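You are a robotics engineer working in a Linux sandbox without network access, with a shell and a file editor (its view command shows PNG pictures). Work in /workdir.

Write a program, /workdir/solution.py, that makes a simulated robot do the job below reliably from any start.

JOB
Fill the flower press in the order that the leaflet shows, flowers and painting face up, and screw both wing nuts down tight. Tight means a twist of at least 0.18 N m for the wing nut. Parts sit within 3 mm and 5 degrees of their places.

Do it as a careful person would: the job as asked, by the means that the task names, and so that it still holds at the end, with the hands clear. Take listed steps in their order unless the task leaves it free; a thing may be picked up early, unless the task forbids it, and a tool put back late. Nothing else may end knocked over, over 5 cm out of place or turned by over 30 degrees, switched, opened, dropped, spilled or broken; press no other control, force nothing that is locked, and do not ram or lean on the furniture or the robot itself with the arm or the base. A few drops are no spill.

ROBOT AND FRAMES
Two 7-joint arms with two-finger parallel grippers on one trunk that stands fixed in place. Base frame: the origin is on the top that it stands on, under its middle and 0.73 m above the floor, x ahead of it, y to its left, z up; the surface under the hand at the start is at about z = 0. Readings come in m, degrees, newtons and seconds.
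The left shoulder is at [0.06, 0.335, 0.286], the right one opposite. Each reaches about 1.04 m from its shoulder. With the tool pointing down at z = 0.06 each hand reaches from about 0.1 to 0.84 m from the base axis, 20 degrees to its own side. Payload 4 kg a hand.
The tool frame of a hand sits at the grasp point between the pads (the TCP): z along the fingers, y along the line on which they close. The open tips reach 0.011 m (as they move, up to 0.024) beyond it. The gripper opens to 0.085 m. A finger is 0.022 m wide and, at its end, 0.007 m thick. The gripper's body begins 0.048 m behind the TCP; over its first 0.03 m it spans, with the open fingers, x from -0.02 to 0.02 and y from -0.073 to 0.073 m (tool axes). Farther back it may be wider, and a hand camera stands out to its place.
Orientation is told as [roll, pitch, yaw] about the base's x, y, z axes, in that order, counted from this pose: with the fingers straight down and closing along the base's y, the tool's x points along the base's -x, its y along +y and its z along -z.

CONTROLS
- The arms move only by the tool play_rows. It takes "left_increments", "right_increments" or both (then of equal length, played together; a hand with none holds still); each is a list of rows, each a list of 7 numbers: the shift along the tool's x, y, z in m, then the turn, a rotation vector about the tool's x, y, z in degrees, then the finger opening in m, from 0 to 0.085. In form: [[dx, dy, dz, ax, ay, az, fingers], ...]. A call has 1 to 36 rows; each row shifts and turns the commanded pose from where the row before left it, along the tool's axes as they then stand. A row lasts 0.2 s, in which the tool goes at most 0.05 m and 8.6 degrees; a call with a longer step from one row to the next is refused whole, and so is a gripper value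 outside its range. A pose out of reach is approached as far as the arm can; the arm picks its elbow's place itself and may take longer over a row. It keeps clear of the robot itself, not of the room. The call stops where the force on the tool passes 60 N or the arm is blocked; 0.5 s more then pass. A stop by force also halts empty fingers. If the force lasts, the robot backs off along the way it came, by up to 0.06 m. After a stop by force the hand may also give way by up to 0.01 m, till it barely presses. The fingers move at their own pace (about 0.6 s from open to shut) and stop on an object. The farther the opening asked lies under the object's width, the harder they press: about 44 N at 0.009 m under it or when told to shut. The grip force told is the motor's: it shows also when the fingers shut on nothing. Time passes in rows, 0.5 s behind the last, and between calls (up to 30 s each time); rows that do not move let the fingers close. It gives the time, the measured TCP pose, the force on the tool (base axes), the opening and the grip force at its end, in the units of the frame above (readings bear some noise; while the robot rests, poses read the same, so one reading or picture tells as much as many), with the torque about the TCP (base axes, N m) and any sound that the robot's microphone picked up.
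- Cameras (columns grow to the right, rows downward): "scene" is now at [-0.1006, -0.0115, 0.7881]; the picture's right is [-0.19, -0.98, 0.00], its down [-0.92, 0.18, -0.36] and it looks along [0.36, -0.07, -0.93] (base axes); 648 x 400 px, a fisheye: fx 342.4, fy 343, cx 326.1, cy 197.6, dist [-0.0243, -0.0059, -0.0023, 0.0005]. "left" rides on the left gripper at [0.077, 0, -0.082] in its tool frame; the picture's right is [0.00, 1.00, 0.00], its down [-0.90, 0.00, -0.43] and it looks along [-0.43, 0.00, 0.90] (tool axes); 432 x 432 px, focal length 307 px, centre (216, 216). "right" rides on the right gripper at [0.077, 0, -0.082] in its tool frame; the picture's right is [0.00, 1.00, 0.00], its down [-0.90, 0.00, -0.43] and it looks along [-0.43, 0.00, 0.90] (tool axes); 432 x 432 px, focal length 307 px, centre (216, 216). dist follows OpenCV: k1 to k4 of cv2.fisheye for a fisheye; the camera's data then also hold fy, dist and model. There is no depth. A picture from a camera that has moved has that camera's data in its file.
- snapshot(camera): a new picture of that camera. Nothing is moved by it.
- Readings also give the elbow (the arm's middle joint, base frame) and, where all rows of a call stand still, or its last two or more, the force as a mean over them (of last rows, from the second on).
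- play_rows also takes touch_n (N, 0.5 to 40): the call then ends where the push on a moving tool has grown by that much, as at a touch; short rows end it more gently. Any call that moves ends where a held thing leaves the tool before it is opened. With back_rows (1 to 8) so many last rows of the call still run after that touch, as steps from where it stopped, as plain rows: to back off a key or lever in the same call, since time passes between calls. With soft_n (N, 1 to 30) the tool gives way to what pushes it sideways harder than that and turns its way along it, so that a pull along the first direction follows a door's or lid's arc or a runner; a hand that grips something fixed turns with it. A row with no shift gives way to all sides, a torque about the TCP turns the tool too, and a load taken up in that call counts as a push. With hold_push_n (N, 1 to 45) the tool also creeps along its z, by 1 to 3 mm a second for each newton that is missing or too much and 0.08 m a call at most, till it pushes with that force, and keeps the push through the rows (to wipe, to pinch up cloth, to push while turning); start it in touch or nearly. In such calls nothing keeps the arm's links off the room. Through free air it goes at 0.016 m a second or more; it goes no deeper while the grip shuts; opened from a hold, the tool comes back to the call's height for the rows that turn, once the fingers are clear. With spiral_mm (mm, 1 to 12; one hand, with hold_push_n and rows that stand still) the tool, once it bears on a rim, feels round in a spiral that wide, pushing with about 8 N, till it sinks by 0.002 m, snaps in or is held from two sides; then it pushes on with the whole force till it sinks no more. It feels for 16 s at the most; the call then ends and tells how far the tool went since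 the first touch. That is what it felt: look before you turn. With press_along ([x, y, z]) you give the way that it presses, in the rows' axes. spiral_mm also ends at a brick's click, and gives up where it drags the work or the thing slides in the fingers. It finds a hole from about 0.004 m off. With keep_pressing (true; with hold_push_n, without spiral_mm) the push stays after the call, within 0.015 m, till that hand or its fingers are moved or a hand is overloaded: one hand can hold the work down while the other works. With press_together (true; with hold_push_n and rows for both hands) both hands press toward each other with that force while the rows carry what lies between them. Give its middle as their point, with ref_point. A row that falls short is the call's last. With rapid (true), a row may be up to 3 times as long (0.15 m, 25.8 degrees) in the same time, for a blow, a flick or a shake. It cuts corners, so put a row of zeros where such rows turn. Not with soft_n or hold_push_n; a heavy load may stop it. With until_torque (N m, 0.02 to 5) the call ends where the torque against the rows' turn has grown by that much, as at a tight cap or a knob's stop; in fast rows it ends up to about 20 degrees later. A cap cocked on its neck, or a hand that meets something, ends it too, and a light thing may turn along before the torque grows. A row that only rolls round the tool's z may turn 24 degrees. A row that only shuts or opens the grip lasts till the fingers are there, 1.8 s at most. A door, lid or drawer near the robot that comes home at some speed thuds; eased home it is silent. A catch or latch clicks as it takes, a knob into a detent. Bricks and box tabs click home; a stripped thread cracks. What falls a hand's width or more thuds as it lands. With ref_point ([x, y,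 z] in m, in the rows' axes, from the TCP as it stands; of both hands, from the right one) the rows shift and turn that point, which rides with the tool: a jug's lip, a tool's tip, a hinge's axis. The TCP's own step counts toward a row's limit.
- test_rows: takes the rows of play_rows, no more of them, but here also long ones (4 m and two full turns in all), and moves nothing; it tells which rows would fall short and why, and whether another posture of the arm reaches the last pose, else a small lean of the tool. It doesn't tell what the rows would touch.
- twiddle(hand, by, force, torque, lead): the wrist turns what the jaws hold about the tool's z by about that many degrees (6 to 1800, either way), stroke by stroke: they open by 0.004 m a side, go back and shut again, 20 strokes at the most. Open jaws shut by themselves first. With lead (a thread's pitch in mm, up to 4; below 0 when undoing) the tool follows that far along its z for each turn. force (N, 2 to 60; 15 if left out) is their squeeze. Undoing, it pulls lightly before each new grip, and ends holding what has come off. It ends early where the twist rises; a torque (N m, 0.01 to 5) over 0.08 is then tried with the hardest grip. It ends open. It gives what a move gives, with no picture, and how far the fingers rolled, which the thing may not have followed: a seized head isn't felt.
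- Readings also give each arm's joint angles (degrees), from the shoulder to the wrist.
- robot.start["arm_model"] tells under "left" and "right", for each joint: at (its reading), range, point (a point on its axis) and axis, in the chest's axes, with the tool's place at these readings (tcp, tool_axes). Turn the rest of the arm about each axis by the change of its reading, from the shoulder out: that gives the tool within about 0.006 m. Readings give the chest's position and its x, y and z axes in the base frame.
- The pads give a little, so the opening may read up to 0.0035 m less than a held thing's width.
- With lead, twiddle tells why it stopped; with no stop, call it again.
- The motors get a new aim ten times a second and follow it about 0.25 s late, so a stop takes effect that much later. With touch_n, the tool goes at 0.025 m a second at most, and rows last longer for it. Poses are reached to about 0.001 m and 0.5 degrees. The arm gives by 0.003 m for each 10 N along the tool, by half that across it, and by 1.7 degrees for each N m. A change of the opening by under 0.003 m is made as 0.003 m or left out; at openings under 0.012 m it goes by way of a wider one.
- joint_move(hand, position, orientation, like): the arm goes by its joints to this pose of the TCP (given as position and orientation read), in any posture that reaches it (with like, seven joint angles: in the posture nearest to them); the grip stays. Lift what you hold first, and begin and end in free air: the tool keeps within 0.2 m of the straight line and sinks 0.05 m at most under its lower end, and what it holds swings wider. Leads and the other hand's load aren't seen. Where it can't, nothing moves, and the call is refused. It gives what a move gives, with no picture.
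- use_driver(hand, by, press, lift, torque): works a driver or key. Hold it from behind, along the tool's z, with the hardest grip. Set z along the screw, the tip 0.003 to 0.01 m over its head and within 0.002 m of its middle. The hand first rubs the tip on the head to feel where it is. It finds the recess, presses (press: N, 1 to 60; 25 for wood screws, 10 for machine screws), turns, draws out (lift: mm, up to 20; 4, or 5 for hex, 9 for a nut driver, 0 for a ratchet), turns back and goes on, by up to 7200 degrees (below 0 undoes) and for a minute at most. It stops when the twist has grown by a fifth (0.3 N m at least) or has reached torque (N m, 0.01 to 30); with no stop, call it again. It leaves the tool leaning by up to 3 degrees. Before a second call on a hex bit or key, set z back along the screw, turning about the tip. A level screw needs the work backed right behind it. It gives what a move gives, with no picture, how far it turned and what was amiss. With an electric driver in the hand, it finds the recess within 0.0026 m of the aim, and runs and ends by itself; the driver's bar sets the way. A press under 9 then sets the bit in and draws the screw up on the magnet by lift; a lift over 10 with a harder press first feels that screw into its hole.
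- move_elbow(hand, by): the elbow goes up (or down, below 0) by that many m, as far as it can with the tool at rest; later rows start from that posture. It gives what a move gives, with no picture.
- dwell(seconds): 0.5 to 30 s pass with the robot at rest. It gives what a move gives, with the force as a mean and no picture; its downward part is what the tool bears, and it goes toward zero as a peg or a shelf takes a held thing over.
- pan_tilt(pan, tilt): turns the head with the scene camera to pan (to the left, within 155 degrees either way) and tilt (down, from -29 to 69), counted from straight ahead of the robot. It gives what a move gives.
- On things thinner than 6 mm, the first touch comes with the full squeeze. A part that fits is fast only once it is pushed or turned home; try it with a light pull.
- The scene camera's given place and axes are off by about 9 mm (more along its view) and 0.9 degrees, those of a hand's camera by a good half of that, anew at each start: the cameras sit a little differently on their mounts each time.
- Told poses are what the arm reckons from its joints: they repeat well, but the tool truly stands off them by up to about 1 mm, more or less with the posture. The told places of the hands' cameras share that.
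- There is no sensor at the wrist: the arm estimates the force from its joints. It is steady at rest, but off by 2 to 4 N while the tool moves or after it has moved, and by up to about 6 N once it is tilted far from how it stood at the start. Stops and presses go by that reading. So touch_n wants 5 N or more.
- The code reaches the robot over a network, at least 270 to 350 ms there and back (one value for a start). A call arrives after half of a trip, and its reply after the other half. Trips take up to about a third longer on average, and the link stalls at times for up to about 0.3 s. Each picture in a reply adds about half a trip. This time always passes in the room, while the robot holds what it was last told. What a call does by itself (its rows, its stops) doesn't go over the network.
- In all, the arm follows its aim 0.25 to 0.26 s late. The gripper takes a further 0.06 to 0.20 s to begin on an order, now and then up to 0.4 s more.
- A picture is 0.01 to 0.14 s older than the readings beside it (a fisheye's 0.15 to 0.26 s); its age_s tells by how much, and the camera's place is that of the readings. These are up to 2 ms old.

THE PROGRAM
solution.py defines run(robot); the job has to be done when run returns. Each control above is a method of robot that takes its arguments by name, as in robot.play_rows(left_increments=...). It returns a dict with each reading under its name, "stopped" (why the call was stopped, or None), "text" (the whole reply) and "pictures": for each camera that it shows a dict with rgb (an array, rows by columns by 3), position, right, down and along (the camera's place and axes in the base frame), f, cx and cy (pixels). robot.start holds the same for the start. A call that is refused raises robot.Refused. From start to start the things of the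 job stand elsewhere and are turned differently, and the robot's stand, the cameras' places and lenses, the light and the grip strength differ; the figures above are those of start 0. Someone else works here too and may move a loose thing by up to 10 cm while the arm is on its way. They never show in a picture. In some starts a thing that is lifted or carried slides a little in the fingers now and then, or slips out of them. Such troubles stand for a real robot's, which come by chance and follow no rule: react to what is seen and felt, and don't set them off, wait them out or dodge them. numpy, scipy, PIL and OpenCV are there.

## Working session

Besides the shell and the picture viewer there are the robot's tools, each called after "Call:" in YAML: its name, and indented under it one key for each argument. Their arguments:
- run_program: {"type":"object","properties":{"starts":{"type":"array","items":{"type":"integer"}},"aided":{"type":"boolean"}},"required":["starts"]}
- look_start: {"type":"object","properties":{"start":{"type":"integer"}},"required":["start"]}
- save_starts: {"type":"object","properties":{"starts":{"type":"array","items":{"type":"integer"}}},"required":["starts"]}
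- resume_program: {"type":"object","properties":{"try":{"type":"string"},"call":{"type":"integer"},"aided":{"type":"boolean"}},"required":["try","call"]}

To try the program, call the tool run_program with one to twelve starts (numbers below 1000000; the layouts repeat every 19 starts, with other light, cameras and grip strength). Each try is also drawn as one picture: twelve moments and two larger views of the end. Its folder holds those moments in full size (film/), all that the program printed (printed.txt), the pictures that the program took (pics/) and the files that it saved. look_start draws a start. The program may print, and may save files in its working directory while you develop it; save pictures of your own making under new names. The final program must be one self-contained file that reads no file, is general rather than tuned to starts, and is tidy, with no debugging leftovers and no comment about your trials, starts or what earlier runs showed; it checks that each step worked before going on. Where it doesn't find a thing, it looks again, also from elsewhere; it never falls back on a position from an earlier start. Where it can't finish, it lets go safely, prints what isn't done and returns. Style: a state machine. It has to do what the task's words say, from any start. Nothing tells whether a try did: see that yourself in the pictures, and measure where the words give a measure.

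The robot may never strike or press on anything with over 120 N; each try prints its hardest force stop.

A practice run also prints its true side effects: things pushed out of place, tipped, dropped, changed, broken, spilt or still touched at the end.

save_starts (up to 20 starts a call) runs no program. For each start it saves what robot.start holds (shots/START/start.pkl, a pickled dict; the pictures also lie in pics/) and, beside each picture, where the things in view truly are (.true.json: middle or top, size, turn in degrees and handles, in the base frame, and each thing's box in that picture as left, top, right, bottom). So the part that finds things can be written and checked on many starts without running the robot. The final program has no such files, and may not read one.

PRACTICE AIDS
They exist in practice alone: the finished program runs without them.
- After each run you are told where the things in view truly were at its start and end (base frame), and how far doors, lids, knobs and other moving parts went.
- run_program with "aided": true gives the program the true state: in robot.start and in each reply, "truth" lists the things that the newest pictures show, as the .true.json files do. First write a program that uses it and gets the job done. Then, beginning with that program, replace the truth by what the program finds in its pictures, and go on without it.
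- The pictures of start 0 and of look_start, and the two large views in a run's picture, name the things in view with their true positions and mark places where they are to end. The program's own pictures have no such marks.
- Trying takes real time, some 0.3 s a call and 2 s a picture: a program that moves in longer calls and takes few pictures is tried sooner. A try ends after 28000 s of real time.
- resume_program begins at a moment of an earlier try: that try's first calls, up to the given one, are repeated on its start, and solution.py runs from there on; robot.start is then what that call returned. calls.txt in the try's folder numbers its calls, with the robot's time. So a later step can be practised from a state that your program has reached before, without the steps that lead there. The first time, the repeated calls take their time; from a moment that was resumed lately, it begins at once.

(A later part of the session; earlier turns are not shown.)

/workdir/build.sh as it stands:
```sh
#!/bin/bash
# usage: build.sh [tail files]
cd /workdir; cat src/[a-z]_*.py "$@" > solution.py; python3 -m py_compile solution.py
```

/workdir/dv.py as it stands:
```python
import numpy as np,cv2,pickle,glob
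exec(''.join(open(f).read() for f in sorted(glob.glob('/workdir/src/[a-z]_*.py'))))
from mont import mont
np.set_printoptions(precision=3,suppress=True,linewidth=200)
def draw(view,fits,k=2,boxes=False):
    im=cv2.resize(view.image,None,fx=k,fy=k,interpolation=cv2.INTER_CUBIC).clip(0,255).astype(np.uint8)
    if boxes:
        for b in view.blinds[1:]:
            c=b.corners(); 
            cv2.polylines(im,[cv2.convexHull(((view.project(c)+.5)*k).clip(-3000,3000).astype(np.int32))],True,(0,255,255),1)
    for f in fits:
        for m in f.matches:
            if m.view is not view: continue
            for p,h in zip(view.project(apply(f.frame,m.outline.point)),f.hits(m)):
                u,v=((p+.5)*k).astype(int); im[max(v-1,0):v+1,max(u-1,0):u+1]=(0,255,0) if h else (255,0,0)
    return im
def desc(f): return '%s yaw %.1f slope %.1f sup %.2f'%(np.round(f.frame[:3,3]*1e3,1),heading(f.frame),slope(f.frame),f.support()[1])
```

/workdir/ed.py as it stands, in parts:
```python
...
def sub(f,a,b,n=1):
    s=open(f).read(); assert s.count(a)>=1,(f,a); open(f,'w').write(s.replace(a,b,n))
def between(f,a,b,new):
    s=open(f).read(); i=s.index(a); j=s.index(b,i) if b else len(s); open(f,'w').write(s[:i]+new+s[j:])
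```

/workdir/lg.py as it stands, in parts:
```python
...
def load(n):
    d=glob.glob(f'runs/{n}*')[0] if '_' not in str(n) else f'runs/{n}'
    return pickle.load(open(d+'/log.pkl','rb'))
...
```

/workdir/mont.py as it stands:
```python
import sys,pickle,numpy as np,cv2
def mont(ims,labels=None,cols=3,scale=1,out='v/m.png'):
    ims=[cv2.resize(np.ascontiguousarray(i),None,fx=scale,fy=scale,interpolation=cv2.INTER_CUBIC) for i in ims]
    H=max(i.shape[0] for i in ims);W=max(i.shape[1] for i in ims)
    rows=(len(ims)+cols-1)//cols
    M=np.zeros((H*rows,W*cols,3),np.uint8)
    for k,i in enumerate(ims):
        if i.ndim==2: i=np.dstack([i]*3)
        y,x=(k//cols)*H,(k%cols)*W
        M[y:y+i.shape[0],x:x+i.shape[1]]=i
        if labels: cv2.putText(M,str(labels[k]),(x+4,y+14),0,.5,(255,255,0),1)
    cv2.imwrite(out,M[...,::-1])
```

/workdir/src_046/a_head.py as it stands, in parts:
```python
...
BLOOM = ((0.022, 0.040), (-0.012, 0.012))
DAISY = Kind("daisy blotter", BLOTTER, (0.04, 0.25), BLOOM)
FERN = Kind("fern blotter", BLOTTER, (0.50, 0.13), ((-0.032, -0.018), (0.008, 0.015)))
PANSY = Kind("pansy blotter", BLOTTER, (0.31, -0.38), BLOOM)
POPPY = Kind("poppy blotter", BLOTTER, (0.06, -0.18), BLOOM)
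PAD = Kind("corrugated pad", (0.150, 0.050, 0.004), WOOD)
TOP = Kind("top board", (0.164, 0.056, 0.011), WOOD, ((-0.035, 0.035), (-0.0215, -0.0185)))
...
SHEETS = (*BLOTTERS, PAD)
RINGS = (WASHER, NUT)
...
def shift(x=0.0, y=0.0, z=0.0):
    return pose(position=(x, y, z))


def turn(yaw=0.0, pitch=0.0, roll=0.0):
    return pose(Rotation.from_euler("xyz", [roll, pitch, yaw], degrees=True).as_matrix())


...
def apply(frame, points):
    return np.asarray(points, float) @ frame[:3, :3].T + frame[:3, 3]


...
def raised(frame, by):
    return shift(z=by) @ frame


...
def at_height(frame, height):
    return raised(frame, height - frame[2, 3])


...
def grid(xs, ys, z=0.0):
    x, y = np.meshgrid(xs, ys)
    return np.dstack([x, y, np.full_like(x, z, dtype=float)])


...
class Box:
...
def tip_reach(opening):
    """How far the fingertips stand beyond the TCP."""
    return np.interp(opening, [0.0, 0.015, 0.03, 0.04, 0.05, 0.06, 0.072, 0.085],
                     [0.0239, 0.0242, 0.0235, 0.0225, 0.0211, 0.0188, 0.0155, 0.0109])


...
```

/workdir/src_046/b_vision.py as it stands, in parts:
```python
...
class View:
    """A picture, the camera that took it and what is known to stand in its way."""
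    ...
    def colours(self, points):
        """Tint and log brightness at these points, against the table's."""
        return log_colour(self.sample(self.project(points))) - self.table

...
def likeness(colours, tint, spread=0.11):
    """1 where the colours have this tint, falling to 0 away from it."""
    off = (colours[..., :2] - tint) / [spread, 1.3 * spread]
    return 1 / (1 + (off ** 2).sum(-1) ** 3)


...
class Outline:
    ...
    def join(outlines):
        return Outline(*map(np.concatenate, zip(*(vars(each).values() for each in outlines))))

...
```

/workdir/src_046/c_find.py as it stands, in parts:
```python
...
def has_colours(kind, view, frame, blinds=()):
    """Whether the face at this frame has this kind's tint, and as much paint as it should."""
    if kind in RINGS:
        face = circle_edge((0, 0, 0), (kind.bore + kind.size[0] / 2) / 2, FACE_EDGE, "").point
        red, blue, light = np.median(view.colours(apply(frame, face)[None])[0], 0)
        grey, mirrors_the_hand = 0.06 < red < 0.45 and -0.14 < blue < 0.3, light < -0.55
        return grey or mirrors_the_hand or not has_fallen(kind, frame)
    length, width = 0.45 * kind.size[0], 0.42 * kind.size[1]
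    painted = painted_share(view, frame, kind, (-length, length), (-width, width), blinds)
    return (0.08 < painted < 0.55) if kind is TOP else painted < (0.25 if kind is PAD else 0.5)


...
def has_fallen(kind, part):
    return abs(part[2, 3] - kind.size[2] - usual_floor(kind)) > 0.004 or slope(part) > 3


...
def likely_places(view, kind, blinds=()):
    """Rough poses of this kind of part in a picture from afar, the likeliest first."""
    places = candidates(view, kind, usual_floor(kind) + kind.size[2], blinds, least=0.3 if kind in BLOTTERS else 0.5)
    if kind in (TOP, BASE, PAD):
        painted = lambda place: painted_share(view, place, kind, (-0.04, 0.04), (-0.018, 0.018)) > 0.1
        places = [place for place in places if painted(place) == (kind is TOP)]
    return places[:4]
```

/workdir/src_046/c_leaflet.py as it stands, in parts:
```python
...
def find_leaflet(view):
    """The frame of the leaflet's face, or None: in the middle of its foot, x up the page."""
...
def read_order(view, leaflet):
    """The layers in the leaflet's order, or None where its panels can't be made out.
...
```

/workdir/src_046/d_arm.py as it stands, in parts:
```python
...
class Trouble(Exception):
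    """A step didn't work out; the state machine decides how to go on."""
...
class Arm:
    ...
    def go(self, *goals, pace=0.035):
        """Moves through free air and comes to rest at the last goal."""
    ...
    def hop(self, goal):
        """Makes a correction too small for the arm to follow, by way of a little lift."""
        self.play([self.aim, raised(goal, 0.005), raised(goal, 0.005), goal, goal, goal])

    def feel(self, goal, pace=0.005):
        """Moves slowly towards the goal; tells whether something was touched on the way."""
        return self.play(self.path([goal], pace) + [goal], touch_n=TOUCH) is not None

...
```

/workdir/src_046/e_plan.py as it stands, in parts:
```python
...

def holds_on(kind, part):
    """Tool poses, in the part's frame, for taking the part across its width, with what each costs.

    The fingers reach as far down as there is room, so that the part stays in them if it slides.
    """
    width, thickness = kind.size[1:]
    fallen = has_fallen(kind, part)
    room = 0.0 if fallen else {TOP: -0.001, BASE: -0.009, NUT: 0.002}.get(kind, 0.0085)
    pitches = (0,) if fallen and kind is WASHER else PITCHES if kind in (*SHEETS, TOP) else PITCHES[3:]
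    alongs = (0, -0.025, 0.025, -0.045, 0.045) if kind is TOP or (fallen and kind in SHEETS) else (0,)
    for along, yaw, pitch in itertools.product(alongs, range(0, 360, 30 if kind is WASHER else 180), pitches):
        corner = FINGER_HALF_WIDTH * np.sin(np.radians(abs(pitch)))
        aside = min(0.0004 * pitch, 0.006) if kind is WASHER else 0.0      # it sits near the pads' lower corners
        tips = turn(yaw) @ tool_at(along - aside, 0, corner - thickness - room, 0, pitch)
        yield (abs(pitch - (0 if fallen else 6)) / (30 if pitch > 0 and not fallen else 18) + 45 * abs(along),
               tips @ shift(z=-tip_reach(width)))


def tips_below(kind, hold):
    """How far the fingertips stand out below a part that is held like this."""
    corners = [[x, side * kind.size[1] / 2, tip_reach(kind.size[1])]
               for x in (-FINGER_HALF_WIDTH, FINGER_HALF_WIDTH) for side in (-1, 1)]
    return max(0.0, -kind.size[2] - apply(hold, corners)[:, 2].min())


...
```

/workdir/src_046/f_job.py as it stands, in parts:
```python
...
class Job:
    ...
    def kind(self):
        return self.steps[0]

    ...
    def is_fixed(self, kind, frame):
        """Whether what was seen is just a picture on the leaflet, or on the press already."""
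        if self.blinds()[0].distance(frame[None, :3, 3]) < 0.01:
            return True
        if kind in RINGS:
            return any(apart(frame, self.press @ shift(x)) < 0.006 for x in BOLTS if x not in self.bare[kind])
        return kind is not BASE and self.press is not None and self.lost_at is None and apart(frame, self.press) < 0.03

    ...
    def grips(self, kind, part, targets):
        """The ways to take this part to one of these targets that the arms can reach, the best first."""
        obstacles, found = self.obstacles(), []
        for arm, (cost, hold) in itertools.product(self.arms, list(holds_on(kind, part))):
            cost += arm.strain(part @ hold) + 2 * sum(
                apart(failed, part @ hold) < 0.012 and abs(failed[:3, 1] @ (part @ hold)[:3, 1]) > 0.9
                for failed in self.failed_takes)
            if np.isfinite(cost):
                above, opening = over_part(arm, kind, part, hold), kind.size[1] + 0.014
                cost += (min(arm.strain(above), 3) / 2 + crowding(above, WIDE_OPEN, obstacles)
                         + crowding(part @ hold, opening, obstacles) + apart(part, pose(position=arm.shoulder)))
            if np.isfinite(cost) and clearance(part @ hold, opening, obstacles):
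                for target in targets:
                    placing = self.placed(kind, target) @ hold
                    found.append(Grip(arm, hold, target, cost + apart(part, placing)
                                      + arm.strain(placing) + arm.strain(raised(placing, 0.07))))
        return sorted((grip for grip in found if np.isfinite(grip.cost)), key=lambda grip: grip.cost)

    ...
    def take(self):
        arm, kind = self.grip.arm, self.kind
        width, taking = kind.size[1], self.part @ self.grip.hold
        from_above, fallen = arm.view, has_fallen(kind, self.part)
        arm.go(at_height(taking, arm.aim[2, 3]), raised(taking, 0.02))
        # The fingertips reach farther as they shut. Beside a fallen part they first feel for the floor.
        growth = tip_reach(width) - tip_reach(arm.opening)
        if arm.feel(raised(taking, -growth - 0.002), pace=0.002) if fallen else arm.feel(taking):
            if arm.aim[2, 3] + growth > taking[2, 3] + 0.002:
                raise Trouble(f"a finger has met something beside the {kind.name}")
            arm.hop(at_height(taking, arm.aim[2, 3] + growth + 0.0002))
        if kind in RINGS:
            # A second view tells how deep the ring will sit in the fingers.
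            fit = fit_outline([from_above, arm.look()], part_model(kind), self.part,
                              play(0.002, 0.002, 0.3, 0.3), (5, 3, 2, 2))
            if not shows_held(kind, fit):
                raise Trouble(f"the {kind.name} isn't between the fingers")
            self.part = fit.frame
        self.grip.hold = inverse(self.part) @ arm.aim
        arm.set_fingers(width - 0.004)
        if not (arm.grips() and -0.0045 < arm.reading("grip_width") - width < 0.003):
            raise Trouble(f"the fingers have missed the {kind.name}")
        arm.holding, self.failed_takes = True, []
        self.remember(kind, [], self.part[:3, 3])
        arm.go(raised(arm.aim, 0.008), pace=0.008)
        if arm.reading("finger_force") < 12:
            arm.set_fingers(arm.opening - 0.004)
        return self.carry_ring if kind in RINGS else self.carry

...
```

```bash
cd /workdir; ls runs/046_start66/pics | head -5; cat > t63.py <<'E'
from dv import *
import json,dataclasses
from PIL import Image
def pic(f):
    j=json.load(open(f[:-4]+'.json')); j['rgb']=np.array(Image.open(f).convert('RGB')); return j
NEW={'daisy blotter':(0.03,0.26),'fern blotter':(0.52,0.15),'pansy blotter':(0.32,-0.42),'poppy blotter':(0.06,-0.2)}
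rows=[]
for r in sorted(glob.glob('runs/04[1-7]*')):
    fs=sorted(glob.glob(r+'/pics/*scene.png'))
    if len(fs)<1: continue
    p=None
    for f in fs[:2]:
        p=pic(f)
        if abs(p['along'][1])<0.05: break
    if 'f' not in p: p['f']=p['fx']
    v=View(p); lf=find_leaflet(v)
    if lf is None: print(r,'none'); continue
    order=read_order(v,lf); out=[]
    for step,k in enumerate(order[:8]):
        row,column=divmod(step+1,5)
        middle=lf@shift(0.234-0.085*row,0.163-0.0815*column)@turn(-10)
        c=v.colours(apply(middle,grid(np.linspace(-0.009,0.009,10),np.linspace(-0.028,0.028,24))))
        if k is not PAD:
            n=dataclasses.replace(k,tint=NEW[k.name])
            out.append((k.name,likeness(c,k.tint).mean(),likeness(c,n.tint).mean(),len(likely_places(v,k,[Box(lf,(-0.01,-0.22,-0.2),(0.31,0.22,0.004))])),len(likely_places(v,n,[Box(lf,(-0.01,-0.22,-0.2),(0.31,0.22,0.004))]))))
    rows.append(sorted(out)); print(r[5:],' '.join('%s %.2f %.2f %d %d'%(o[0][:3],*o[1:]) for o in sorted(out)))
E
timeout 500 python t63.py
```

```text
000_left.json
000_left.png
000_right.json
000_right.png
000_scene.json
041_start0 dai 0.31 0.28 1 0 fer 0.42 0.35 1 1 pan 0.38 0.37 1 1 pop 0.30 0.32 1 1Traceback (most recent call last):
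  File "/workdir/t63.py", line 19, in <module>
    for step,k in enumerate(order[:8]):
                            ~~~~~^^^^
TypeError: 'NoneType' object is not subscriptable
```

```bash
cd /workdir; python - <<'E'
from ed import *
sub(C,"painted < (0.25 if kind is PAD else 0.5)","painted < (0.25 if kind is PAD else 0.65)")
between(J,'''        arm.go(at_height(taking, arm.aim[2, 3]), raised(taking, 0.02))
''','''        if kind in RINGS:
            # A second view tells''','''        above = lambda height: self.part @ shift(z=height) @ self.grip.hold
        arm.go(at_height(above(0.02), arm.aim[2, 3]), above(0.02))
        # The fingertips reach farther as they shut. Beside a fallen part they first feel for the floor.
        growth = tip_reach(width) - tip_reach(arm.opening)
        if arm.feel(above(-growth - 0.002), pace=0.002) if fallen else arm.feel(above(0)):
            short = (arm.aim - above(0))[:3, 3] @ self.part[:3, 2] + growth
            if short > (kind.size[2] + tips_below(kind, self.grip.hold) - 0.001 if kind in SHEETS else 0.002):
                raise Trouble(f"a finger has met something beside the {kind.name}")
            arm.hop(above(short + 0.0002))
''')
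sub(J,'''        width, taking = kind.size[1], self.part @ self.grip.hold
        from_above, fallen = arm.view, has_fallen(kind, self.part)
''','''        width, from_above, fallen = kind.size[1], arm.view, has_fallen(kind, self.part)
''')
sub(P,"def holds_on(kind, part):","def holds_on(kind, part, tried):")
sub(P,"if kind is TOP or (fallen and kind in SHEETS) else (0,)","if kind is TOP or (kind in SHEETS and (fallen or tried)) else (0,)")
sub(J,"list(holds_on(kind, part))):","list(holds_on(kind, part, self.failed_takes))):")
E
grep -n "def take" -A32 src/f_job.py; python - <<'E'
from lg import *
E
grep "DROP\|FOUND\|SKIP\|!!!\| plan \| take \|check_place" runs/047_start12/notes.txt | tail -12 | cut -c1-200
```

```text
292:    def take(self):
293-        arm, kind = self.grip.arm, self.kind
294-        width, from_above, fallen = kind.size[1], arm.view, has_fallen(kind, self.part)
295-        above = lambda height: self.part @ shift(z=height) @ self.grip.hold
296-        arm.go(at_height(above(0.02), arm.aim[2, 3]), above(0.02))
297-        # The fingertips reach farther as they shut. Beside a fallen part they first feel for the floor.
298-        growth = tip_reach(width) - tip_reach(arm.opening)
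299-        if arm.feel(above(-growth - 0.002), pace=0.002) if fallen else arm.feel(above(0)):
300-            short = (arm.aim - above(0))[:3, 3] @ self.part[:3, 2] + growth
301-            if short > (kind.size[2] + tips_below(kind, self.grip.hold) - 0.001 if kind in SHEETS else 0.002):
302-                raise Trouble(f"a finger has met something beside the {kind.name}")
303-            arm.hop(above(short + 0.0002))
304-        if kind in RINGS:
305-            # A second view tells how deep the ring will sit in the fingers.
306-            fit = fit_outline([from_above, arm.look()], part_model(kind), self.part,
307-                              play(0.002, 0.002, 0.3, 0.3), (5, 3, 2, 2))
308-            if not shows_held(kind, fit):
309-                raise Trouble(f"the {kind.name} isn't between the fingers")
310-            self.part = fit.frame
311-        self.grip.hold = inverse(self.part) @ arm.aim
312-        arm.set_fingers(width - 0.004)
313-        if not (arm.grips() and -0.0045 < arm.reading("grip_width") - width < 0.003):
314-            raise Trouble(f"the fingers have missed the {kind.name}")
315-        arm.holding, self.failed_takes = True, []
316-        self.remember(kind, [], self.part[:3, 3])
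317-        arm.go(raised(arm.aim, 0.008), pace=0.008)
318-        if arm.reading("finger_force") < 12:
319-            arm.set_fingers(arm.opening - 0.004)
320-        return self.carry_ring if kind in RINGS else self.carry
321-
322-    # -- putting on
323-
324-    def measure_hold(self, view):
SKIP corrugated pad
1403 c759 plan [159:159] top board [434.3 -57.6  10. ] y163.1 s0.0 right pitch 8 cost 0.7
1419 c765 take [160:160] w 0.0559 f 18.2 hold [ 2.7  0.  11.1] y-180.0 s8.0
DROP top board at [339.7 -87.2 141. ] y-30.5 s0.0
FOUND [328.6 -93.4  10.7] y-5.4 s0.2  truth [('painted top board', [0.328, -0.094, 0.006], -5.0, 0, [0.0, 0.011])]
1443 c782 plan [163:163] top board [328.6 -93.4  10.7] y-5.4 s0.2 right pitch 8 cost 0.5
!!! take: Trouble('a finger has met something beside the top board')
1454 c786 take [164:164] w 0.0704 f 0.0 hold [ 2.7  0.  11.1] y180.0 s8.0
FOUND [328.5 -93.3  10.6] y-5.4 s0.1  truth [('painted top board', [0.328, -0.094, 0.006], -5.0, 0, [0.0, 0.011])]
1466 c795 plan [166:166] top board [328.5 -93.3  10.6] y-5.4 s0.1 right pitch 8 cost 1.7
1479 c801 take [167:167] w 0.0559 f 17.9 hold [27.7 -0.  11.1] y180.0 s8.0
1498 c815 check_place [171:172] end+14/1.00 end-17/1.00 side+53/0.98 side-53/1.00
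```

```bash
cd /workdir; ./build.sh dev.py
```

```text
(no output)
```

Call:
run_program:
  starts: [78,82,81,83,94,85,88,76,86,92,90,80]

```text
start 78: the program ran to its end; ended at 1604 s after 800 calls; force stops 0; side effects: none; picture: runs/048_start78/film.png
truly, at the start (base frame, m): flower press base middle [0.313, 0.17, 0.034], turned -27.0 degrees; daisy blotter middle [0.274, 0.482, 0.018], turned -15.0 degrees; corrugated pad middle [0.217, 0.055, 0.018], turned -2.0 degrees; fern blotter middle [0.315, 0.636, 0.018], turned -15.0 degrees; corrugated pad middle [0.214, -0.025, 0.018], turned -2.0 degrees; pansy blotter middle [0.254, 0.404, 0.018], turned -15.0 degrees; corrugated pad middle [0.212, -0.105, 0.018], turned -2.0 degrees; poppy blotter middle [0.295, 0.559, 0.018], turned -15.0 degrees; corrugated pad middle [0.209, -0.185, 0.018], turned -2.0 degrees; painted top board middle [0.464, 0.263, 0.006], turned 81.0 degrees; steel washer middle [0.429, 0.43, 0.022], turned 99.0 degrees; steel washer middle [0.483, 0.075, 0.022], turned 74.0 degrees; wing nut middle [0.42, 0.49, 0.03], turned 99.0 degrees; wing nut middle [0.466, 0.017, 0.03], turned 74.0 degrees; peg block middle [0.474, 0.046, 0.013], turned -106.0 degrees; drying rest middle [0.213, -0.065, 0.008], turned -92.0 degrees
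truly, at the end (base frame, m): flower press base middle [0.311, 0.17, 0.034], turned -35.0 degrees; daisy blotter middle [0.312, 0.171, 0.017], turned -34.0 degrees; corrugated pad middle [0.311, 0.17, 0.021], turned -34.0 degrees; painted top board middle [0.312, 0.171, 0.049], turned -34.0 degrees; steel washer middle [0.362, 0.135, 0.056], turned 61.0 degrees; wing nut middle [0.362, 0.135, 0.065], turned -178.0 degrees; picture card middle [0.348, -0.6, 0.055], turned -90.0 degrees; picture card middle [0.398, -0.6, 0.055], turned -90.0 degrees; picture card middle [0.348, -0.52, 0.055], turned -90.0 degrees; picture card middle [0.398, -0.52, 0.055], turned -90.0 degrees; card rack middle [0.373, -0.56, 0.015], turned -90.0 degrees; spindle knob middle [0.263, -0.54, 0.012], turned 90.0 degrees; drying rest middle [0.284, 0.52, 0.008], turned -105.0 degrees; zoetrope foot middle [0.313, -0.75, 0.041], turned -90.0 degrees; peg block middle [0.424, 0.46, 0.013], turned -81.0 degrees; picture card middle [0.348, -0.9, 0.055], turned -90.0 degrees
take: a finger has met something beside the top board
The press is filled and both wing nuts are tight.

start 82: the program ran to its end; ended at 1645 s after 817 calls; force stops 0; side effects: none; picture: runs/048_start82/film.png
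truly, at the start (base frame, m): flower press base middle [0.228, -0.224, 0.034], turned -15.0 degrees; daisy blotter middle [0.19, 0.049, 0.018], turned 0.0 degrees; corrugated pad middle [0.303, -0.345, 0.018], turned 4.0 degrees; fern blotter middle [0.189, 0.209, 0.018], turned 0.0 degrees; corrugated pad middle [0.309, -0.425, 0.018], turned 4.0 degrees; pansy blotter middle [0.19, -0.031, 0.018], turned 0.0 degrees; corrugated pad middle [0.314, -0.505, 0.018], turned 4.0 degrees; poppy blotter middle [0.19, 0.129, 0.018], turned 0.0 degrees; corrugated pad middle [0.32, -0.585, 0.018], turned 4.0 degrees; painted top board middle [0.412, -0.105, 0.006], turned 139.0 degrees; steel washer middle [0.47, 0.009, 0.022], turned 89.0 degrees; steel washer middle [0.464, -0.303, 0.022], turned 95.0 degrees; wing nut middle [0.471, 0.069, 0.03], turned 89.0 degrees; wing nut middle [0.469, -0.363, 0.03], turned 95.0 degrees; peg block middle [0.47, 0.039, 0.013], turned -91.0 degrees; drying rest middle [0.19, 0.089, 0.008], turned -90.0 degrees
truly, at the end (base frame, m): flower press base middle [0.232, -0.227, 0.034], turned -19.0 degrees; daisy blotter middle [0.232, -0.228, 0.017], turned 161.0 degrees; corrugated pad middle [0.231, -0.226, 0.035], turned -19.0 degrees; fern blotter middle [0.231, -0.228, 0.024], turned 161.0 degrees; corrugated pad middle [0.231, -0.228, 0.028], turned -19.0 degrees; pansy blotter middle [0.231, -0.228, 0.031], turned 161.0 degrees; corrugated pad middle [0.232, -0.227, 0.021], turned -19.0 degrees; poppy blotter middle [0.23, -0.227, 0.038], turned 161.0 degrees; corrugated pad middle [0.231, -0.228, 0.042], turned 162.0 degrees; painted top board middle [0.232, -0.227, 0.049], turned 162.0 degrees; steel washer middle [0.29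, -0.247, 0.056], turned 129.0 degrees; wing nut middle [0.29, -0.247, 0.066], turned -53.0 degrees; teal painting smock middle [0.499, 0.683, 0.024], its own corners (two of the hem, then the upper outer ends) [[0.512, 0.779, 0.005], [0.587, 0.597, 0.003], [0.523, 0.64, 0.008], [0.444, 0.677, 0.003]], the middle of its top edge [0.565, 0.707, 0.001], 20% lying open; rim ring middle [0.363, -0.775, 0.007], turned -90.0 degrees; drying rest middle [0.311, -0.465, 0.008], turned -86.0 degrees; picture card middle [0.348, -0.92, 0.055], turned -90.0 degrees
approach: the washer isn't where it was
approach: the wing nut isn't where it was
carry_ring: the wing nut can't be made out in the fingers
The press is filled and both wing nuts are tight.

start 81: the program ran to its end; ended at 1589 s after 834 calls; force stops 0; side effects: none; picture: runs/048_start81/film.png
truly, at the start (base frame, m): flower press base middle [0.196, 0.06, 0.034], turned 161.0 degrees; daisy blotter middle [0.302, 0.257, 0.018], turned 22.0 degrees; corrugated pad middle [0.315, -0.158, 0.018], turned -5.0 degrees; fern blotter middle [0.243, 0.406, 0.018], turned 22.0 degrees; corrugated pad middle [0.308, -0.238, 0.018], turned -5.0 degrees; pansy blotter middle [0.332, 0.183, 0.018], turned 22.0 degrees; corrugated pad middle [0.302, -0.318, 0.018], turned -5.0 degrees; poppy blotter middle [0.273, 0.332, 0.018], turned 22.0 degrees; corrugated pad middle [0.295, -0.397, 0.018], turned -5.0 degrees; painted top board middle [0.393, -0.009, 0.006], turned -172.0 degrees; steel washer middle [0.472, 0.108, 0.022], turned 87.0 degrees; steel washer middle [0.46, -0.141, 0.022], turned 88.0 degrees; wing nut middle [0.476, 0.168, 0.03], turned 87.0 degrees; wing nut middle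 [0.457, -0.201, 0.03], turned 88.0 degrees; peg block middle [0.458, -0.171, 0.013], turned -92.0 degrees; leaflet middle [0.624, 0.038, 0.133], turned -92.0 degrees
truly, at the end (base frame, m): flower press base middle [0.196, 0.06, 0.034], turned 160.0 degrees; painted top board middle [0.196, 0.06, 0.049], turned -19.0 degrees; steel washer middle [0.254, 0.038, 0.056], turned 66.0 degrees; steel washer middle [0.138, 0.08, 0.056], turned 130.0 degrees; wing nut middle [0.255, 0.039, 0.065], turned -133.0 degrees; wing nut middle [0.138, 0.08, 0.065], turned -82.0 degrees; picture card middle [0.348, -0.72, 0.055], turned -90.0 degrees; picture card middle [0.398, -0.72, 0.055], turned -90.0 degrees; rim ring middle [0.363, -0.575, 0.007], turned -90.0 degrees; picture card middle [0.348, -0.8, 0.055], turned -90.0 degrees; picture card middle [0.398, -0.8, 0.055], turned -90.0 degrees; spindle knob middle [0.263, -0.74, 0.012], turned 90.0 degrees; card rack middle [0.373, -0.76, 0.015], turned -90.0 degrees; teal painting smock middle [0.499, 0.883, 0.024], its own corners (two of the hem, then the upper outer ends) [[0.512, 0.979, 0.005], [0.587, 0.797, 0.003], [0.523, 0.84, 0.008], [0.444, 0.877, 0.003]], the middle of its top edge [0.565, 0.907, 0.001], 20% lying open; zoetrope foot middle [0.313, -0.95, 0.041], turned -90.0 degrees; drying rest middle [0.288, 0.294, 0.008], turned -68.0 degrees
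The press is filled and both wing nuts are tight.

start 83: the program ran to its end; ended at 1609 s after 797 calls; force stops 0; side effects: none; picture: runs/048_start83/film.png
truly, at the start (base frame, m): flower press base middle [0.238, 0.062, 0.034], turned -108.0 degrees; daisy blotter middle [0.281, 0.291, 0.018], turned -11.0 degrees; corrugated pad middle [0.183, -0.121, 0.018], turned 8.0 degrees; fern blotter middle [0.31, 0.449, 0.018], turned -11.0 degrees; corrugated pad middle [0.193, -0.2, 0.018], turned 8.0 degrees; pansy blotter middle [0.266, 0.213, 0.018], turned -11.0 degrees; corrugated pad middle [0.204, -0.28, 0.018], turned 8.0 degrees; poppy blotter middle [0.295, 0.37, 0.018], turned -11.0 degrees; corrugated pad middle [0.215, -0.359, 0.018], turned 8.0 degrees; painted top board middle [0.406, 0.024, 0.006], turned -75.0 degrees; steel washer middle [0.428, 0.159, 0.022], turned 81.0 degrees; steel washer middle [0.449, -0.119, 0.022], turned 90.0 degrees; wing nut middle [0.436, 0.218, 0.03], turned 81.0 degrees; wing nut middle [0.449, -0.179, 0.03], turned 90.0 degrees; leaflet middle [0.617, 0.005, 0.133], turned -96.0 degrees; peg block middle [0.449, -0.149, 0.013], turned -90.0 degrees
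truly, at the end (base frame, m): flower press base middle [0.242, 0.069, 0.034], turned -115.0 degrees; daisy blotter middle [0.242, 0.069, 0.017], turned -115.0 degrees; corrugated pad middle [0.243, 0.07, 0.028], turned -115.0 degrees; fern blotter middle [0.242, 0.07, 0.024], turned -115.0 degrees; corrugated pad middle [0.242, 0.069, 0.021], turned 65.0 degrees; pansy blotter middle [0.243, 0.07, 0.031], turned -115.0 degrees; corrugated pad middle [0.243, 0.069, 0.035], turned -114.0 degrees; painted top board middle [0.242, 0.07, 0.049], turned -114.0 degrees; steel washer middle [0.216, 0.012, 0.056], turned 49.0 degrees; steel washer middle [0.268, 0.125, 0.056], turned 126.0 degrees; wing nut middle [0.215, 0.012, 0.065], turned -178.0 degrees; wing nut middle [0.268, 0.125, 0.066], turned -71.0 degrees; picture card middle [0.348, -0.72, 0.055], turned -90.0 degrees; picture card middle [0.398, -0.72, 0.055], turned -90.0 degrees; rim ring middle [0.363, -0.575, 0.007], turned -90.0 degrees; picture card middle [0.348, -0.8, 0.055], turned -90.0 degrees
The press is filled and both wing nuts are tight.

start 94: the program ran to its end; ended at 1660 s after 817 calls; force stops 0; side effects: none; picture: runs/048_start94/film.png
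truly, at the start (base frame, m): flower press base middle [0.264, 0.305, 0.034], turned -131.0 degrees; daisy blotter middle [0.261, 0.546, 0.018], turned 13.0 degrees; corrugated pad middle [0.155, 0.117, 0.018], turned 11.0 degrees; fern blotter middle [0.223, 0.701, 0.018], turned 13.0 degrees; corrugated pad middle [0.17, 0.039, 0.018], turned 11.0 degrees; pansy blotter middle [0.279, 0.468, 0.018], turned 13.0 degrees; corrugated pad middle [0.186, -0.04, 0.018], turned 11.0 degrees; poppy blotter middle [0.242, 0.624, 0.018], turned 13.0 degrees; corrugated pad middle [0.201, -0.118, 0.018], turned 11.0 degrees; painted top board middle [0.399, 0.308, 0.006], turned 84.0 degrees; steel washer middle [0.427, 0.437, 0.022], turned 105.0 degrees; steel washer middle [0.343, -0.004, 0.022], turned 71.0 degrees; wing nut middle [0.411, 0.495, 0.03], turned 105.0 degrees; wing nut middle [0.323, -0.061, 0.03], turned 71.0 degrees; peg block middle [0.333, -0.032, 0.013], turned -109.0 degrees; leaflet middle [0.581, 0.346, 0.133], turned -94.0 degrees
truly, at the end (base frame, m): flower press base middle [0.26, 0.302, 0.034], turned -140.0 degrees; daisy blotter middle [0.261, 0.302, 0.017], turned 41.0 degrees; fern blotter middle [0.261, 0.302, 0.024], turned 41.0 degrees; corrugated pad middle [0.261, 0.302, 0.028], turned -139.0 degrees; painted top board middle [0.259, 0.301, 0.049], turned 41.0 degrees; steel washer middle [0.307, 0.342, 0.056], turned 108.0 degrees; steel washer middle [0.213, 0.261, 0.056], turned 19.0 degrees; wing nut middle [0.308, 0.342, 0.065], turned 109.0 degrees; wing nut middle [0.213, 0.262, 0.065], turned -171.0 degrees; picture card middle [0.348, -0.55, 0.055], turned -90.0 degrees; picture card middle [0.298, -0.55, 0.055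], turned -90.0 degrees; picture card middle [0.348, -0.47, 0.055], turned -90.0 degrees; picture card middle [0.298, -0.47, 0.055], turned -90.0 degrees; drying rest middle [0.251, 0.585, 0.008], turned -77.0 degrees; zoetrope foot middle [0.263, -0.7, 0.041], turned -90.0 degrees; card rack middle [0.323, -0.51, 0.015], turned -90.0 degrees
The press is filled and both wing nuts are tight.

start 85: the program ran to its end; ended at 1521 s after 789 calls; force stops 0; side effects: none; picture: runs/048_start85/film.png
truly, at the start (base frame, m): flower press base middle [0.343, -0.173, 0.034], turned 91.0 degrees; daisy blotter middle [0.212, 0.068, 0.018], turned 18.0 degrees; corrugated pad middle [0.204, -0.305, 0.018], turned 16.0 degrees; fern blotter middle [0.163, 0.22, 0.018], turned 18.0 degrees; corrugated pad middle [0.226, -0.382, 0.018], turned 16.0 degrees; pansy blotter middle [0.237, -0.008, 0.018], turned 18.0 degrees; corrugated pad middle [0.247, -0.459, 0.018], turned 16.0 degrees; poppy blotter middle [0.187, 0.144, 0.018], turned 18.0 degrees; corrugated pad middle [0.269, -0.536, 0.018], turned 16.0 degrees; painted top board middle [0.447, -0.232, 0.006], turned 95.0 degrees; steel washer middle [0.414, -0.041, 0.022], turned 76.0 degrees; steel washer middle [0.415, -0.439, 0.022], turned 92.0 degrees; wing nut middle [0.429, 0.017, 0.03], turned 76.0 degrees; wing nut middle [0.417, -0.499, 0.03], turned 92.0 degrees; peg block middle [0.416, -0.469, 0.013], turned -88.0 degrees; peg block middle [0.421, -0.012, 0.013], turned -104.0 degrees
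truly, at the end (base frame, m): flower press base middle [0.345, -0.179, 0.034], turned 77.0 degrees; fern blotter middle [0.345, -0.18, 0.024], turned 77.0 degrees; corrugated pad middle [0.345, -0.18, 0.035], turned -103.0 degrees; pansy blotter middle [0.345, -0.18, 0.031], turned 77.0 degrees; corrugated pad middle [0.345, -0.18, 0.021], turned 77.0 degrees; poppy blotter middle [0.344, -0.179, 0.038], turned 77.0 degrees; corrugated pad middle [0.344, -0.18, 0.028], turned 77.0 degrees; painted top board middle [0.344, -0.18, 0.049], turned 78.0 degrees; steel washer middle [0.358, -0.119, 0.056], turned 53.0 degrees; wing nut middle [0.358, -0.119, 0.065], turned -131.0 degrees; teal painting smock middle [0.499, 0.683, 0.024], its own corners (two of the hem, then the upper outer ends) [[0.512, 0.779, 0.005], [0.587, 0.597, 0.003], [0.523, 0.64, 0.008], [0.444, 0.678, 0.003]], the middle of its top edge [0.564, 0.707, 0.001], 20% lying open; rim ring middle [0.363, -0.775, 0.007], turned -90.0 degrees; peg block middle [0.415, -0.469, 0.013], turned -88.0 degrees; drying rest middle [0.237, -0.42, 0.008], turned -74.0 degrees; card rack middle [0.373, -0.96, 0.015], turned -90.0 degrees
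thread: the top board has met a bolt's tip
The press is filled and both wing nuts are tight.

start 88: the program ran to its end; ended at 1625 s after 812 calls; force stops 0; side effects: none; picture: runs/048_start88/film.png
truly, at the start (base frame, m): flower press base middle [0.241, -0.015, 0.034], turned 17.0 degrees; daisy blotter middle [0.245, 0.186, 0.018], turned 0.0 degrees; corrugated pad middle [0.315, -0.179, 0.018], turned 1.0 degrees; fern blotter middle [0.244, 0.346, 0.018], turned 0.0 degrees; corrugated pad middle [0.317, -0.259, 0.018], turned 1.0 degrees; pansy blotter middle [0.245, 0.106, 0.018], turned 0.0 degrees; corrugated pad middle [0.318, -0.339, 0.018], turned 1.0 degrees; poppy blotter middle [0.244, 0.266, 0.018], turned 0.0 degrees; corrugated pad middle [0.32, -0.419, 0.018], turned 1.0 degrees; painted top board middle [0.434, -0.058, 0.006], turned 163.0 degrees; steel washer middle [0.374, 0.148, 0.022], turned 80.0 degrees; steel washer middle [0.454, -0.292, 0.022], turned 116.0 degrees; wing nut middle [0.385, 0.207, 0.03], turned 80.0 degrees; wing nut middle [0.48, -0.346, 0.03], turned 116.0 degrees; peg block middle [0.379, 0.178, 0.013], turned -100.0 degrees; leaflet middle [0.638, -0.096, 0.133], turned -89.0 degrees
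truly, at the end (base frame, m): flower press base middle [0.24, -0.013, 0.034], turned 8.0 degrees; painted top board middle [0.24, -0.013, 0.049], turned 9.0 degrees; steel washer middle [0.302, -0.005, 0.056], turned 53.0 degrees; steel washer middle [0.179, -0.023, 0.056], turned 135.0 degrees; wing nut middle [0.302, -0.004, 0.065], turned -165.0 degrees; wing nut middle [0.179, -0.022, 0.065], turned 6.0 degrees; rim ring middle [0.363, -0.675, 0.007], turned -90.0 degrees; picture card middle [0.348, -0.82, 0.055], turned -90.0 degrees; picture card middle [0.398, -0.82, 0.055], turned -90.0 degrees; teal painting smock middle [0.499, 0.783, 0.024], its own corners (two of the hem, then the upper outer ends) [[0.512, 0.879, 0.005], [0.587, 0.697, 0.003], [0.523, 0.74, 0.008], [0.444, 0.778, 0.003]], the middle of its top edge [0.564, 0.807, 0.001], 20% lying open; picture card middle [0.348, -0.9, 0.055], turned -90.0 degrees; card rack middle [0.373, -0.86, 0.015], turned -90.0 degrees; picture card middle [0.398, -0.9, 0.055], turned -90.0 degrees; drying rest middle [0.318, -0.299, 0.008], turned -89.0 degrees; peg block middle [0.468, -0.319, 0.013], turned -64.0 degrees
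run_down: stopped in row 3 (left hand): the arm was blocked (arm near the other arm); the commanded pose is now the measured one
The press is filled and both wing nuts are tight.

start 76: the program ran to its end; ended at 1580 s after 817 calls; force stops 0; side effects: none; picture: runs/048_start76/film.png
truly, at the start (base frame, m): flower press base middle [0.294, -0.053, 0.034], turned 75.0 degrees; daisy blotter middle [0.222, 0.179, 0.018], turned -10.0 degrees; corrugated pad middle [0.246, -0.199, 0.018], turned -5.0 degrees; fern blotter middle [0.249, 0.337, 0.018], turned -10.0 degrees; corrugated pad middle [0.239, -0.279, 0.018], turned -5.0 degrees; pansy blotter middle [0.208, 0.101, 0.018], turned -10.0 degrees; corrugated pad middle [0.232, -0.358, 0.018], turned -5.0 degrees; poppy blotter middle [0.235, 0.258, 0.018], turned -10.0 degrees; corrugated pad middle [0.225, -0.438, 0.018], turned -5.0 degrees; painted top board middle [0.425, -0.032, 0.006], turned 93.0 degrees; steel washer middle [0.377, 0.096, 0.022], turned 107.0 degrees; steel washer middle [0.362, -0.328, 0.022], turned 124.0 degrees; wing nut middle [0.359, 0.153, 0.03], turned 107.0 degrees; wing nut middle [0.395, -0.378, 0.03], turned 124.0 degrees; peg block middle [0.368, 0.124, 0.013], turned -73.0 degrees; leaflet middle [0.62, -0.114, 0.133], turned -88.0 degrees
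truly, at the end (base frame, m): flower press base middle [0.294, -0.052, 0.034], turned 75.0 degrees; corrugated pad middle [0.294, -0.053, 0.028], turned -105.0 degrees; painted top board middle [0.294, -0.052, 0.049], turned 75.0 degrees; steel washer middle [0.311, 0.008, 0.056], turned 35.0 degrees; steel washer middle [0.278, -0.113, 0.056], turned 118.0 degrees; wing nut middle [0.311, 0.007, 0.065], turned 180.0 degrees; wing nut middle [0.278, -0.112, 0.065], turned -102.0 degrees; rim ring middle [0.363, -0.675, 0.007], turned -90.0 degrees; picture card middle [0.348, -0.82, 0.055], turned -90.0 degrees; picture card middle [0.398, -0.82, 0.055], turned -90.0 degrees; teal painting smock middle [0.499, 0.783, 0.024], its own corners (two of the hem, then the upper outer ends) [[0.512, 0.879, 0.005], [0.587, 0.697, 0.003], [0.523, 0.74, 0.008], [0.444, 0.777, 0.003]], the middle of its top edge [0.565, 0.807, 0.001], 20% lying open; spindle knob middle [0.263, -0.84, 0.012], turned 90.0 degrees; picture card middle [0.348, -0.9, 0.055], turned -90.0 degrees; card rack middle [0.373, -0.86, 0.015], turned -90.0 degrees; picture card middle [0.398, -0.9, 0.055], turned -90.0 degrees; peg block middle [0.379, -0.353, 0.013], turned -55.0 degrees
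The press is filled and both wing nuts are tight.

start 86: the program ran to its end; ended at 1674 s after 845 calls; force stops 0; side effects: none; picture: runs/048_start86/film.png
truly, at the start (base frame, m): flower press base middle [0.178, 0.186, 0.034], turned 152.0 degrees; daisy blotter middle [0.239, 0.457, 0.018], turned -15.0 degrees; corrugated pad middle [0.252, 0.044, 0.018], turned -24.0 degrees; fern blotter middle [0.281, 0.611, 0.018], turned -15.0 degrees; corrugated pad middle [0.219, -0.029, 0.018], turned -24.0 degrees; pansy blotter middle [0.218, 0.38, 0.018], turned -15.0 degrees; corrugated pad middle [0.186, -0.102, 0.018], turned -24.0 degrees; poppy blotter middle [0.26, 0.534, 0.018], turned -15.0 degrees; corrugated pad middle [0.154, -0.175, 0.018], turned -24.0 degrees; painted top board middle [0.393, 0.232, 0.006], turned 22.0 degrees; steel washer middle [0.412, 0.458, 0.022], turned 92.0 degrees; steel washer middle [0.387, 0.022, 0.022], turned 77.0 degrees; wing nut middle [0.409, 0.517, 0.03], turned 92.0 degrees; wing nut middle [0.373, -0.036, 0.03], turned 77.0 degrees; peg block middle [0.38, -0.007, 0.013], turned -103.0 degrees; peg block middle [0.411, 0.487, 0.013], turned -88.0 degrees
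truly, at the end (base frame, m): flower press base middle [0.178, 0.187, 0.034], turned 152.0 degrees; daisy blotter middle [0.177, 0.186, 0.017], turned -28.0 degrees; corrugated pad middle [0.177, 0.186, 0.021], turned -28.0 degrees; painted top board middle [0.178, 0.187, 0.049], turned -28.0 degrees; steel washer middle [0.232, 0.157, 0.056], turned 55.0 degrees; wing nut middle [0.232, 0.157, 0.065], turned -170.0 degrees; picture card middle [0.348, -0.6, 0.055], turned -90.0 degrees; picture card middle [0.398, -0.6, 0.055], turned -90.0 degrees; picture card middle [0.348, -0.52, 0.055], turned -90.0 degrees; picture card middle [0.398, -0.52, 0.055], turned -90.0 degrees; card rack middle [0.373, -0.56, 0.015], turned -90.0 degrees; spindle knob middle [0.263, -0.54, 0.012], turned 90.0 degrees; zoetrope foot middle [0.313, -0.75, 0.041], turned -90.0 degrees; drying rest middle [0.249, 0.496, 0.008], turned -105.0 degrees; peg block middle [0.411, 0.487, 0.013], turned -88.0 degrees; picture card middle [0.348, -0.9, 0.055], turned -90.0 degrees
thread: the corrugated pad has met a bolt's tip
take: a finger has met something beside the top board
The press is filled and both wing nuts are tight.

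start 92: the program ran to its end; ended at 1696 s after 824 calls; force stops 0; side effects: none; picture: runs/048_start92/film.png
truly, at the start (base frame, m): flower press base middle [0.211, 0.244, 0.034], turned -157.0 degrees; daisy blotter middle [0.234, 0.438, 0.018], turned 3.0 degrees; corrugated pad middle [0.145, -0.016, 0.018], turned 25.0 degrees; corrugated pad middle [0.179, -0.089, 0.018], turned 25.0 degrees; pansy blotter middle [0.238, 0.358, 0.018], turned 3.0 degrees; corrugated pad middle [0.213, -0.161, 0.018], turned 25.0 degrees; poppy blotter middle [0.229, 0.518, 0.018], turned 3.0 degrees; corrugated pad middle [0.247, -0.234, 0.018], turned 25.0 degrees; painted top board middle [0.401, 0.162, 0.006], turned 104.0 degrees; steel washer middle [0.4, 0.405, 0.022], turned 52.0 degrees; steel washer middle [0.467, 0.007, 0.022], turned 68.0 degrees; wing nut middle [0.437, 0.452, 0.03], turned 52.0 degrees; wing nut middle [0.445, -0.048, 0.03], turned 68.0 degrees; peg block middle [0.456, -0.02, 0.013], turned -112.0 degrees; peg block middle [0.418, 0.428, 0.013], turned -128.0 degrees; drying rest middle [0.196, -0.125, 0.008], turned -65.0 degrees
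truly, at the end (base frame, m): flower press base middle [0.212, 0.245, 0.034], turned -158.0 degrees; daisy blotter middle [0.213, 0.245, 0.017], turned 22.0 degrees; corrugated pad middle [0.212, 0.245, 0.021], turned -157.0 degrees; painted top board middle [0.211, 0.245, 0.049], turned 23.0 degrees; steel washer middle [0.269, 0.269, 0.056], turned 75.0 degrees; wing nut middle [0.269, 0.269, 0.065], turned -149.0 degrees; picture card middle [0.348, -0.65, 0.055], turned -90.0 degrees; picture card middle [0.348, -0.57, 0.055], turned -90.0 degrees; picture card middle [0.398, -0.65, 0.055], turned -90.0 degrees; picture card middle [0.398, -0.57, 0.055], turned -90.0 degrees; card rack middle [0.373, -0.61, 0.015], turned -90.0 degrees; spindle knob middle [0.263, -0.59, 0.012], turned 90.0 degrees; drying rest middle [0.231, 0.478, 0.008], turned -87.0 degrees; zoetrope foot middle [0.313, -0.8, 0.041], turned -90.0 degrees; rim ring middle [0.363, -0.425, 0.007], turned -90.0 degrees; peg block middle [0.418, 0.428, 0.013], turned -128.0 degrees
The press is filled and both wing nuts are tight.

start 90: the program ran to its end; ended at 1637 s after 802 calls; force stops 0; side effects: none; picture: runs/048_start90/film.png
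truly, at the start (base frame, m): flower press base middle [0.177, -0.181, 0.034], turned 170.0 degrees; daisy blotter middle [0.203, 0.093, 0.018], turned -22.0 degrees; corrugated pad middle [0.307, -0.349, 0.018], turned -4.0 degrees; fern blotter middle [0.262, 0.241, 0.018], turned -22.0 degrees; corrugated pad middle [0.301, -0.429, 0.018], turned -4.0 degrees; pansy blotter middle [0.173, 0.018, 0.018], turned -22.0 degrees; corrugated pad middle [0.295, -0.508, 0.018], turned -4.0 degrees; poppy blotter middle [0.232, 0.167, 0.018], turned -22.0 degrees; corrugated pad middle [0.289, -0.588, 0.018], turned -4.0 degrees; painted top board middle [0.417, -0.126, 0.006], turned -14.0 degrees; steel washer middle [0.492, 0.02, 0.022], turned 64.0 degrees; steel washer middle [0.446, -0.248, 0.022], turned 91.0 degrees; wing nut middle [0.518, 0.074, 0.03], turned 64.0 degrees; wing nut middle [0.447, -0.308, 0.03], turned 91.0 degrees; peg block middle [0.505, 0.047, 0.013], turned -116.0 degrees; leaflet middle [0.641, -0.278, 0.133], turned -91.0 degrees
truly, at the end (base frame, m): flower press base middle [0.178, -0.185, 0.034], turned 161.0 degrees; fern blotter middle [0.179, -0.184, 0.024], turned 161.0 degrees; pansy blotter middle [0.178, -0.185, 0.031], turned 161.0 degrees; corrugated pad middle [0.178, -0.185, 0.021], turned -19.0 degrees; corrugated pad middle [0.179, -0.184, 0.028], turned 161.0 degrees; painted top board middle [0.178, -0.184, 0.049], turned 162.0 degrees; steel washer middle [0.236, -0.205, 0.055], turned 80.0 degrees; steel washer middle [0.119, -0.166, 0.056], turned -23.0 degrees; wing nut middle [0.236, -0.205, 0.065], turned 137.0 degrees; wing nut middle [0.119, -0.165, 0.065], turned 95.0 degrees; teal painting smock middle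 [0.499, 0.683, 0.024], its own corners (two of the hem, then the upper outer ends) [[0.512, 0.779, 0.005], [0.587, 0.597, 0.003], [0.523, 0.64, 0.008], [0.444, 0.677, 0.003]], the middle of its top edge [0.565, 0.707, 0.001], 20% lying open; rim ring middle [0.363, -0.775, 0.007], turned -90.0 degrees; drying rest middle [0.298, -0.468, 0.008], turned -94.0 degrees; picture card middle [0.348, -0.92, 0.055], turned -90.0 degrees; picture card middle [0.398, -0.92, 0.055], turned -90.0 degrees; spindle knob middle [0.263, -0.94, 0.012], turned 90.0 degrees
The press is filled and both wing nuts are tight.

start 80: the program ran to its end; ended at 1657 s after 832 calls; force stops 0; side effects: none; picture: runs/048_start80/film.png
truly, at the start (base frame, m): flower press base middle [0.238, 0.146, 0.034], turned 109.0 degrees; daisy blotter middle [0.279, 0.384, 0.018], turned 23.0 degrees; corrugated pad middle [0.332, -0.018, 0.018], turned -18.0 degrees; fern blotter middle [0.217, 0.531, 0.018], turned 23.0 degrees; corrugated pad middle [0.308, -0.094, 0.018], turned -18.0 degrees; pansy blotter middle [0.31, 0.31, 0.018], turned 23.0 degrees; corrugated pad middle [0.283, -0.17, 0.018], turned -18.0 degrees; poppy blotter middle [0.248, 0.458, 0.018], turned 23.0 degrees; corrugated pad middle [0.258, -0.246, 0.018], turned -18.0 degrees; painted top board middle [0.394, 0.094, 0.006], turned 170.0 degrees; steel washer middle [0.438, 0.406, 0.022], turned 116.0 degrees; steel washer middle [0.489, 0.01, 0.022], turned 97.0 degrees; wing nut middle [0.412, 0.46, 0.03], turned 116.0 degrees; wing nut middle [0.497, -0.05, 0.03], turned 97.0 degrees; peg block middle [0.493, -0.02, 0.013], turned -83.0 degrees; peg block middle [0.425, 0.433, 0.013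], turned -64.0 degrees
truly, at the end (base frame, m): flower press base middle [0.238, 0.145, 0.034], turned 109.0 degrees; daisy blotter middle [0.239, 0.146, 0.017], turned -71.0 degrees; corrugated pad middle [0.238, 0.146, 0.021], turned -71.0 degrees; painted top board middle [0.239, 0.146, 0.049], turned -70.0 degrees; steel washer middle [0.258, 0.087, 0.056], turned 23.0 degrees; wing nut middle [0.259, 0.087, 0.066], turned -162.0 degrees; picture card middle [0.348, -0.65, 0.055], turned -90.0 degrees; picture card middle [0.348, -0.57, 0.055], turned -90.0 degrees; picture card middle [0.398, -0.65, 0.055], turned -90.0 degrees; picture card middle [0.398, -0.57, 0.055], turned -90.0 degrees; card rack middle [0.373, -0.61, 0.015], turned -90.0 degrees; spindle knob middle [0.263, -0.59, 0.012], turned 90.0 degrees; zoetrope foot middle [0.313, -0.8, 0.041], turned -90.0 degrees; rim ring middle [0.363, -0.425, 0.007], turned -90.0 degrees; peg block middle [0.425, 0.434, 0.013], turned -64.0 degrees; drying rest middle [0.264, 0.421, 0.008], turned -67.0 degrees
The press is filled and both wing nuts are tight.
```

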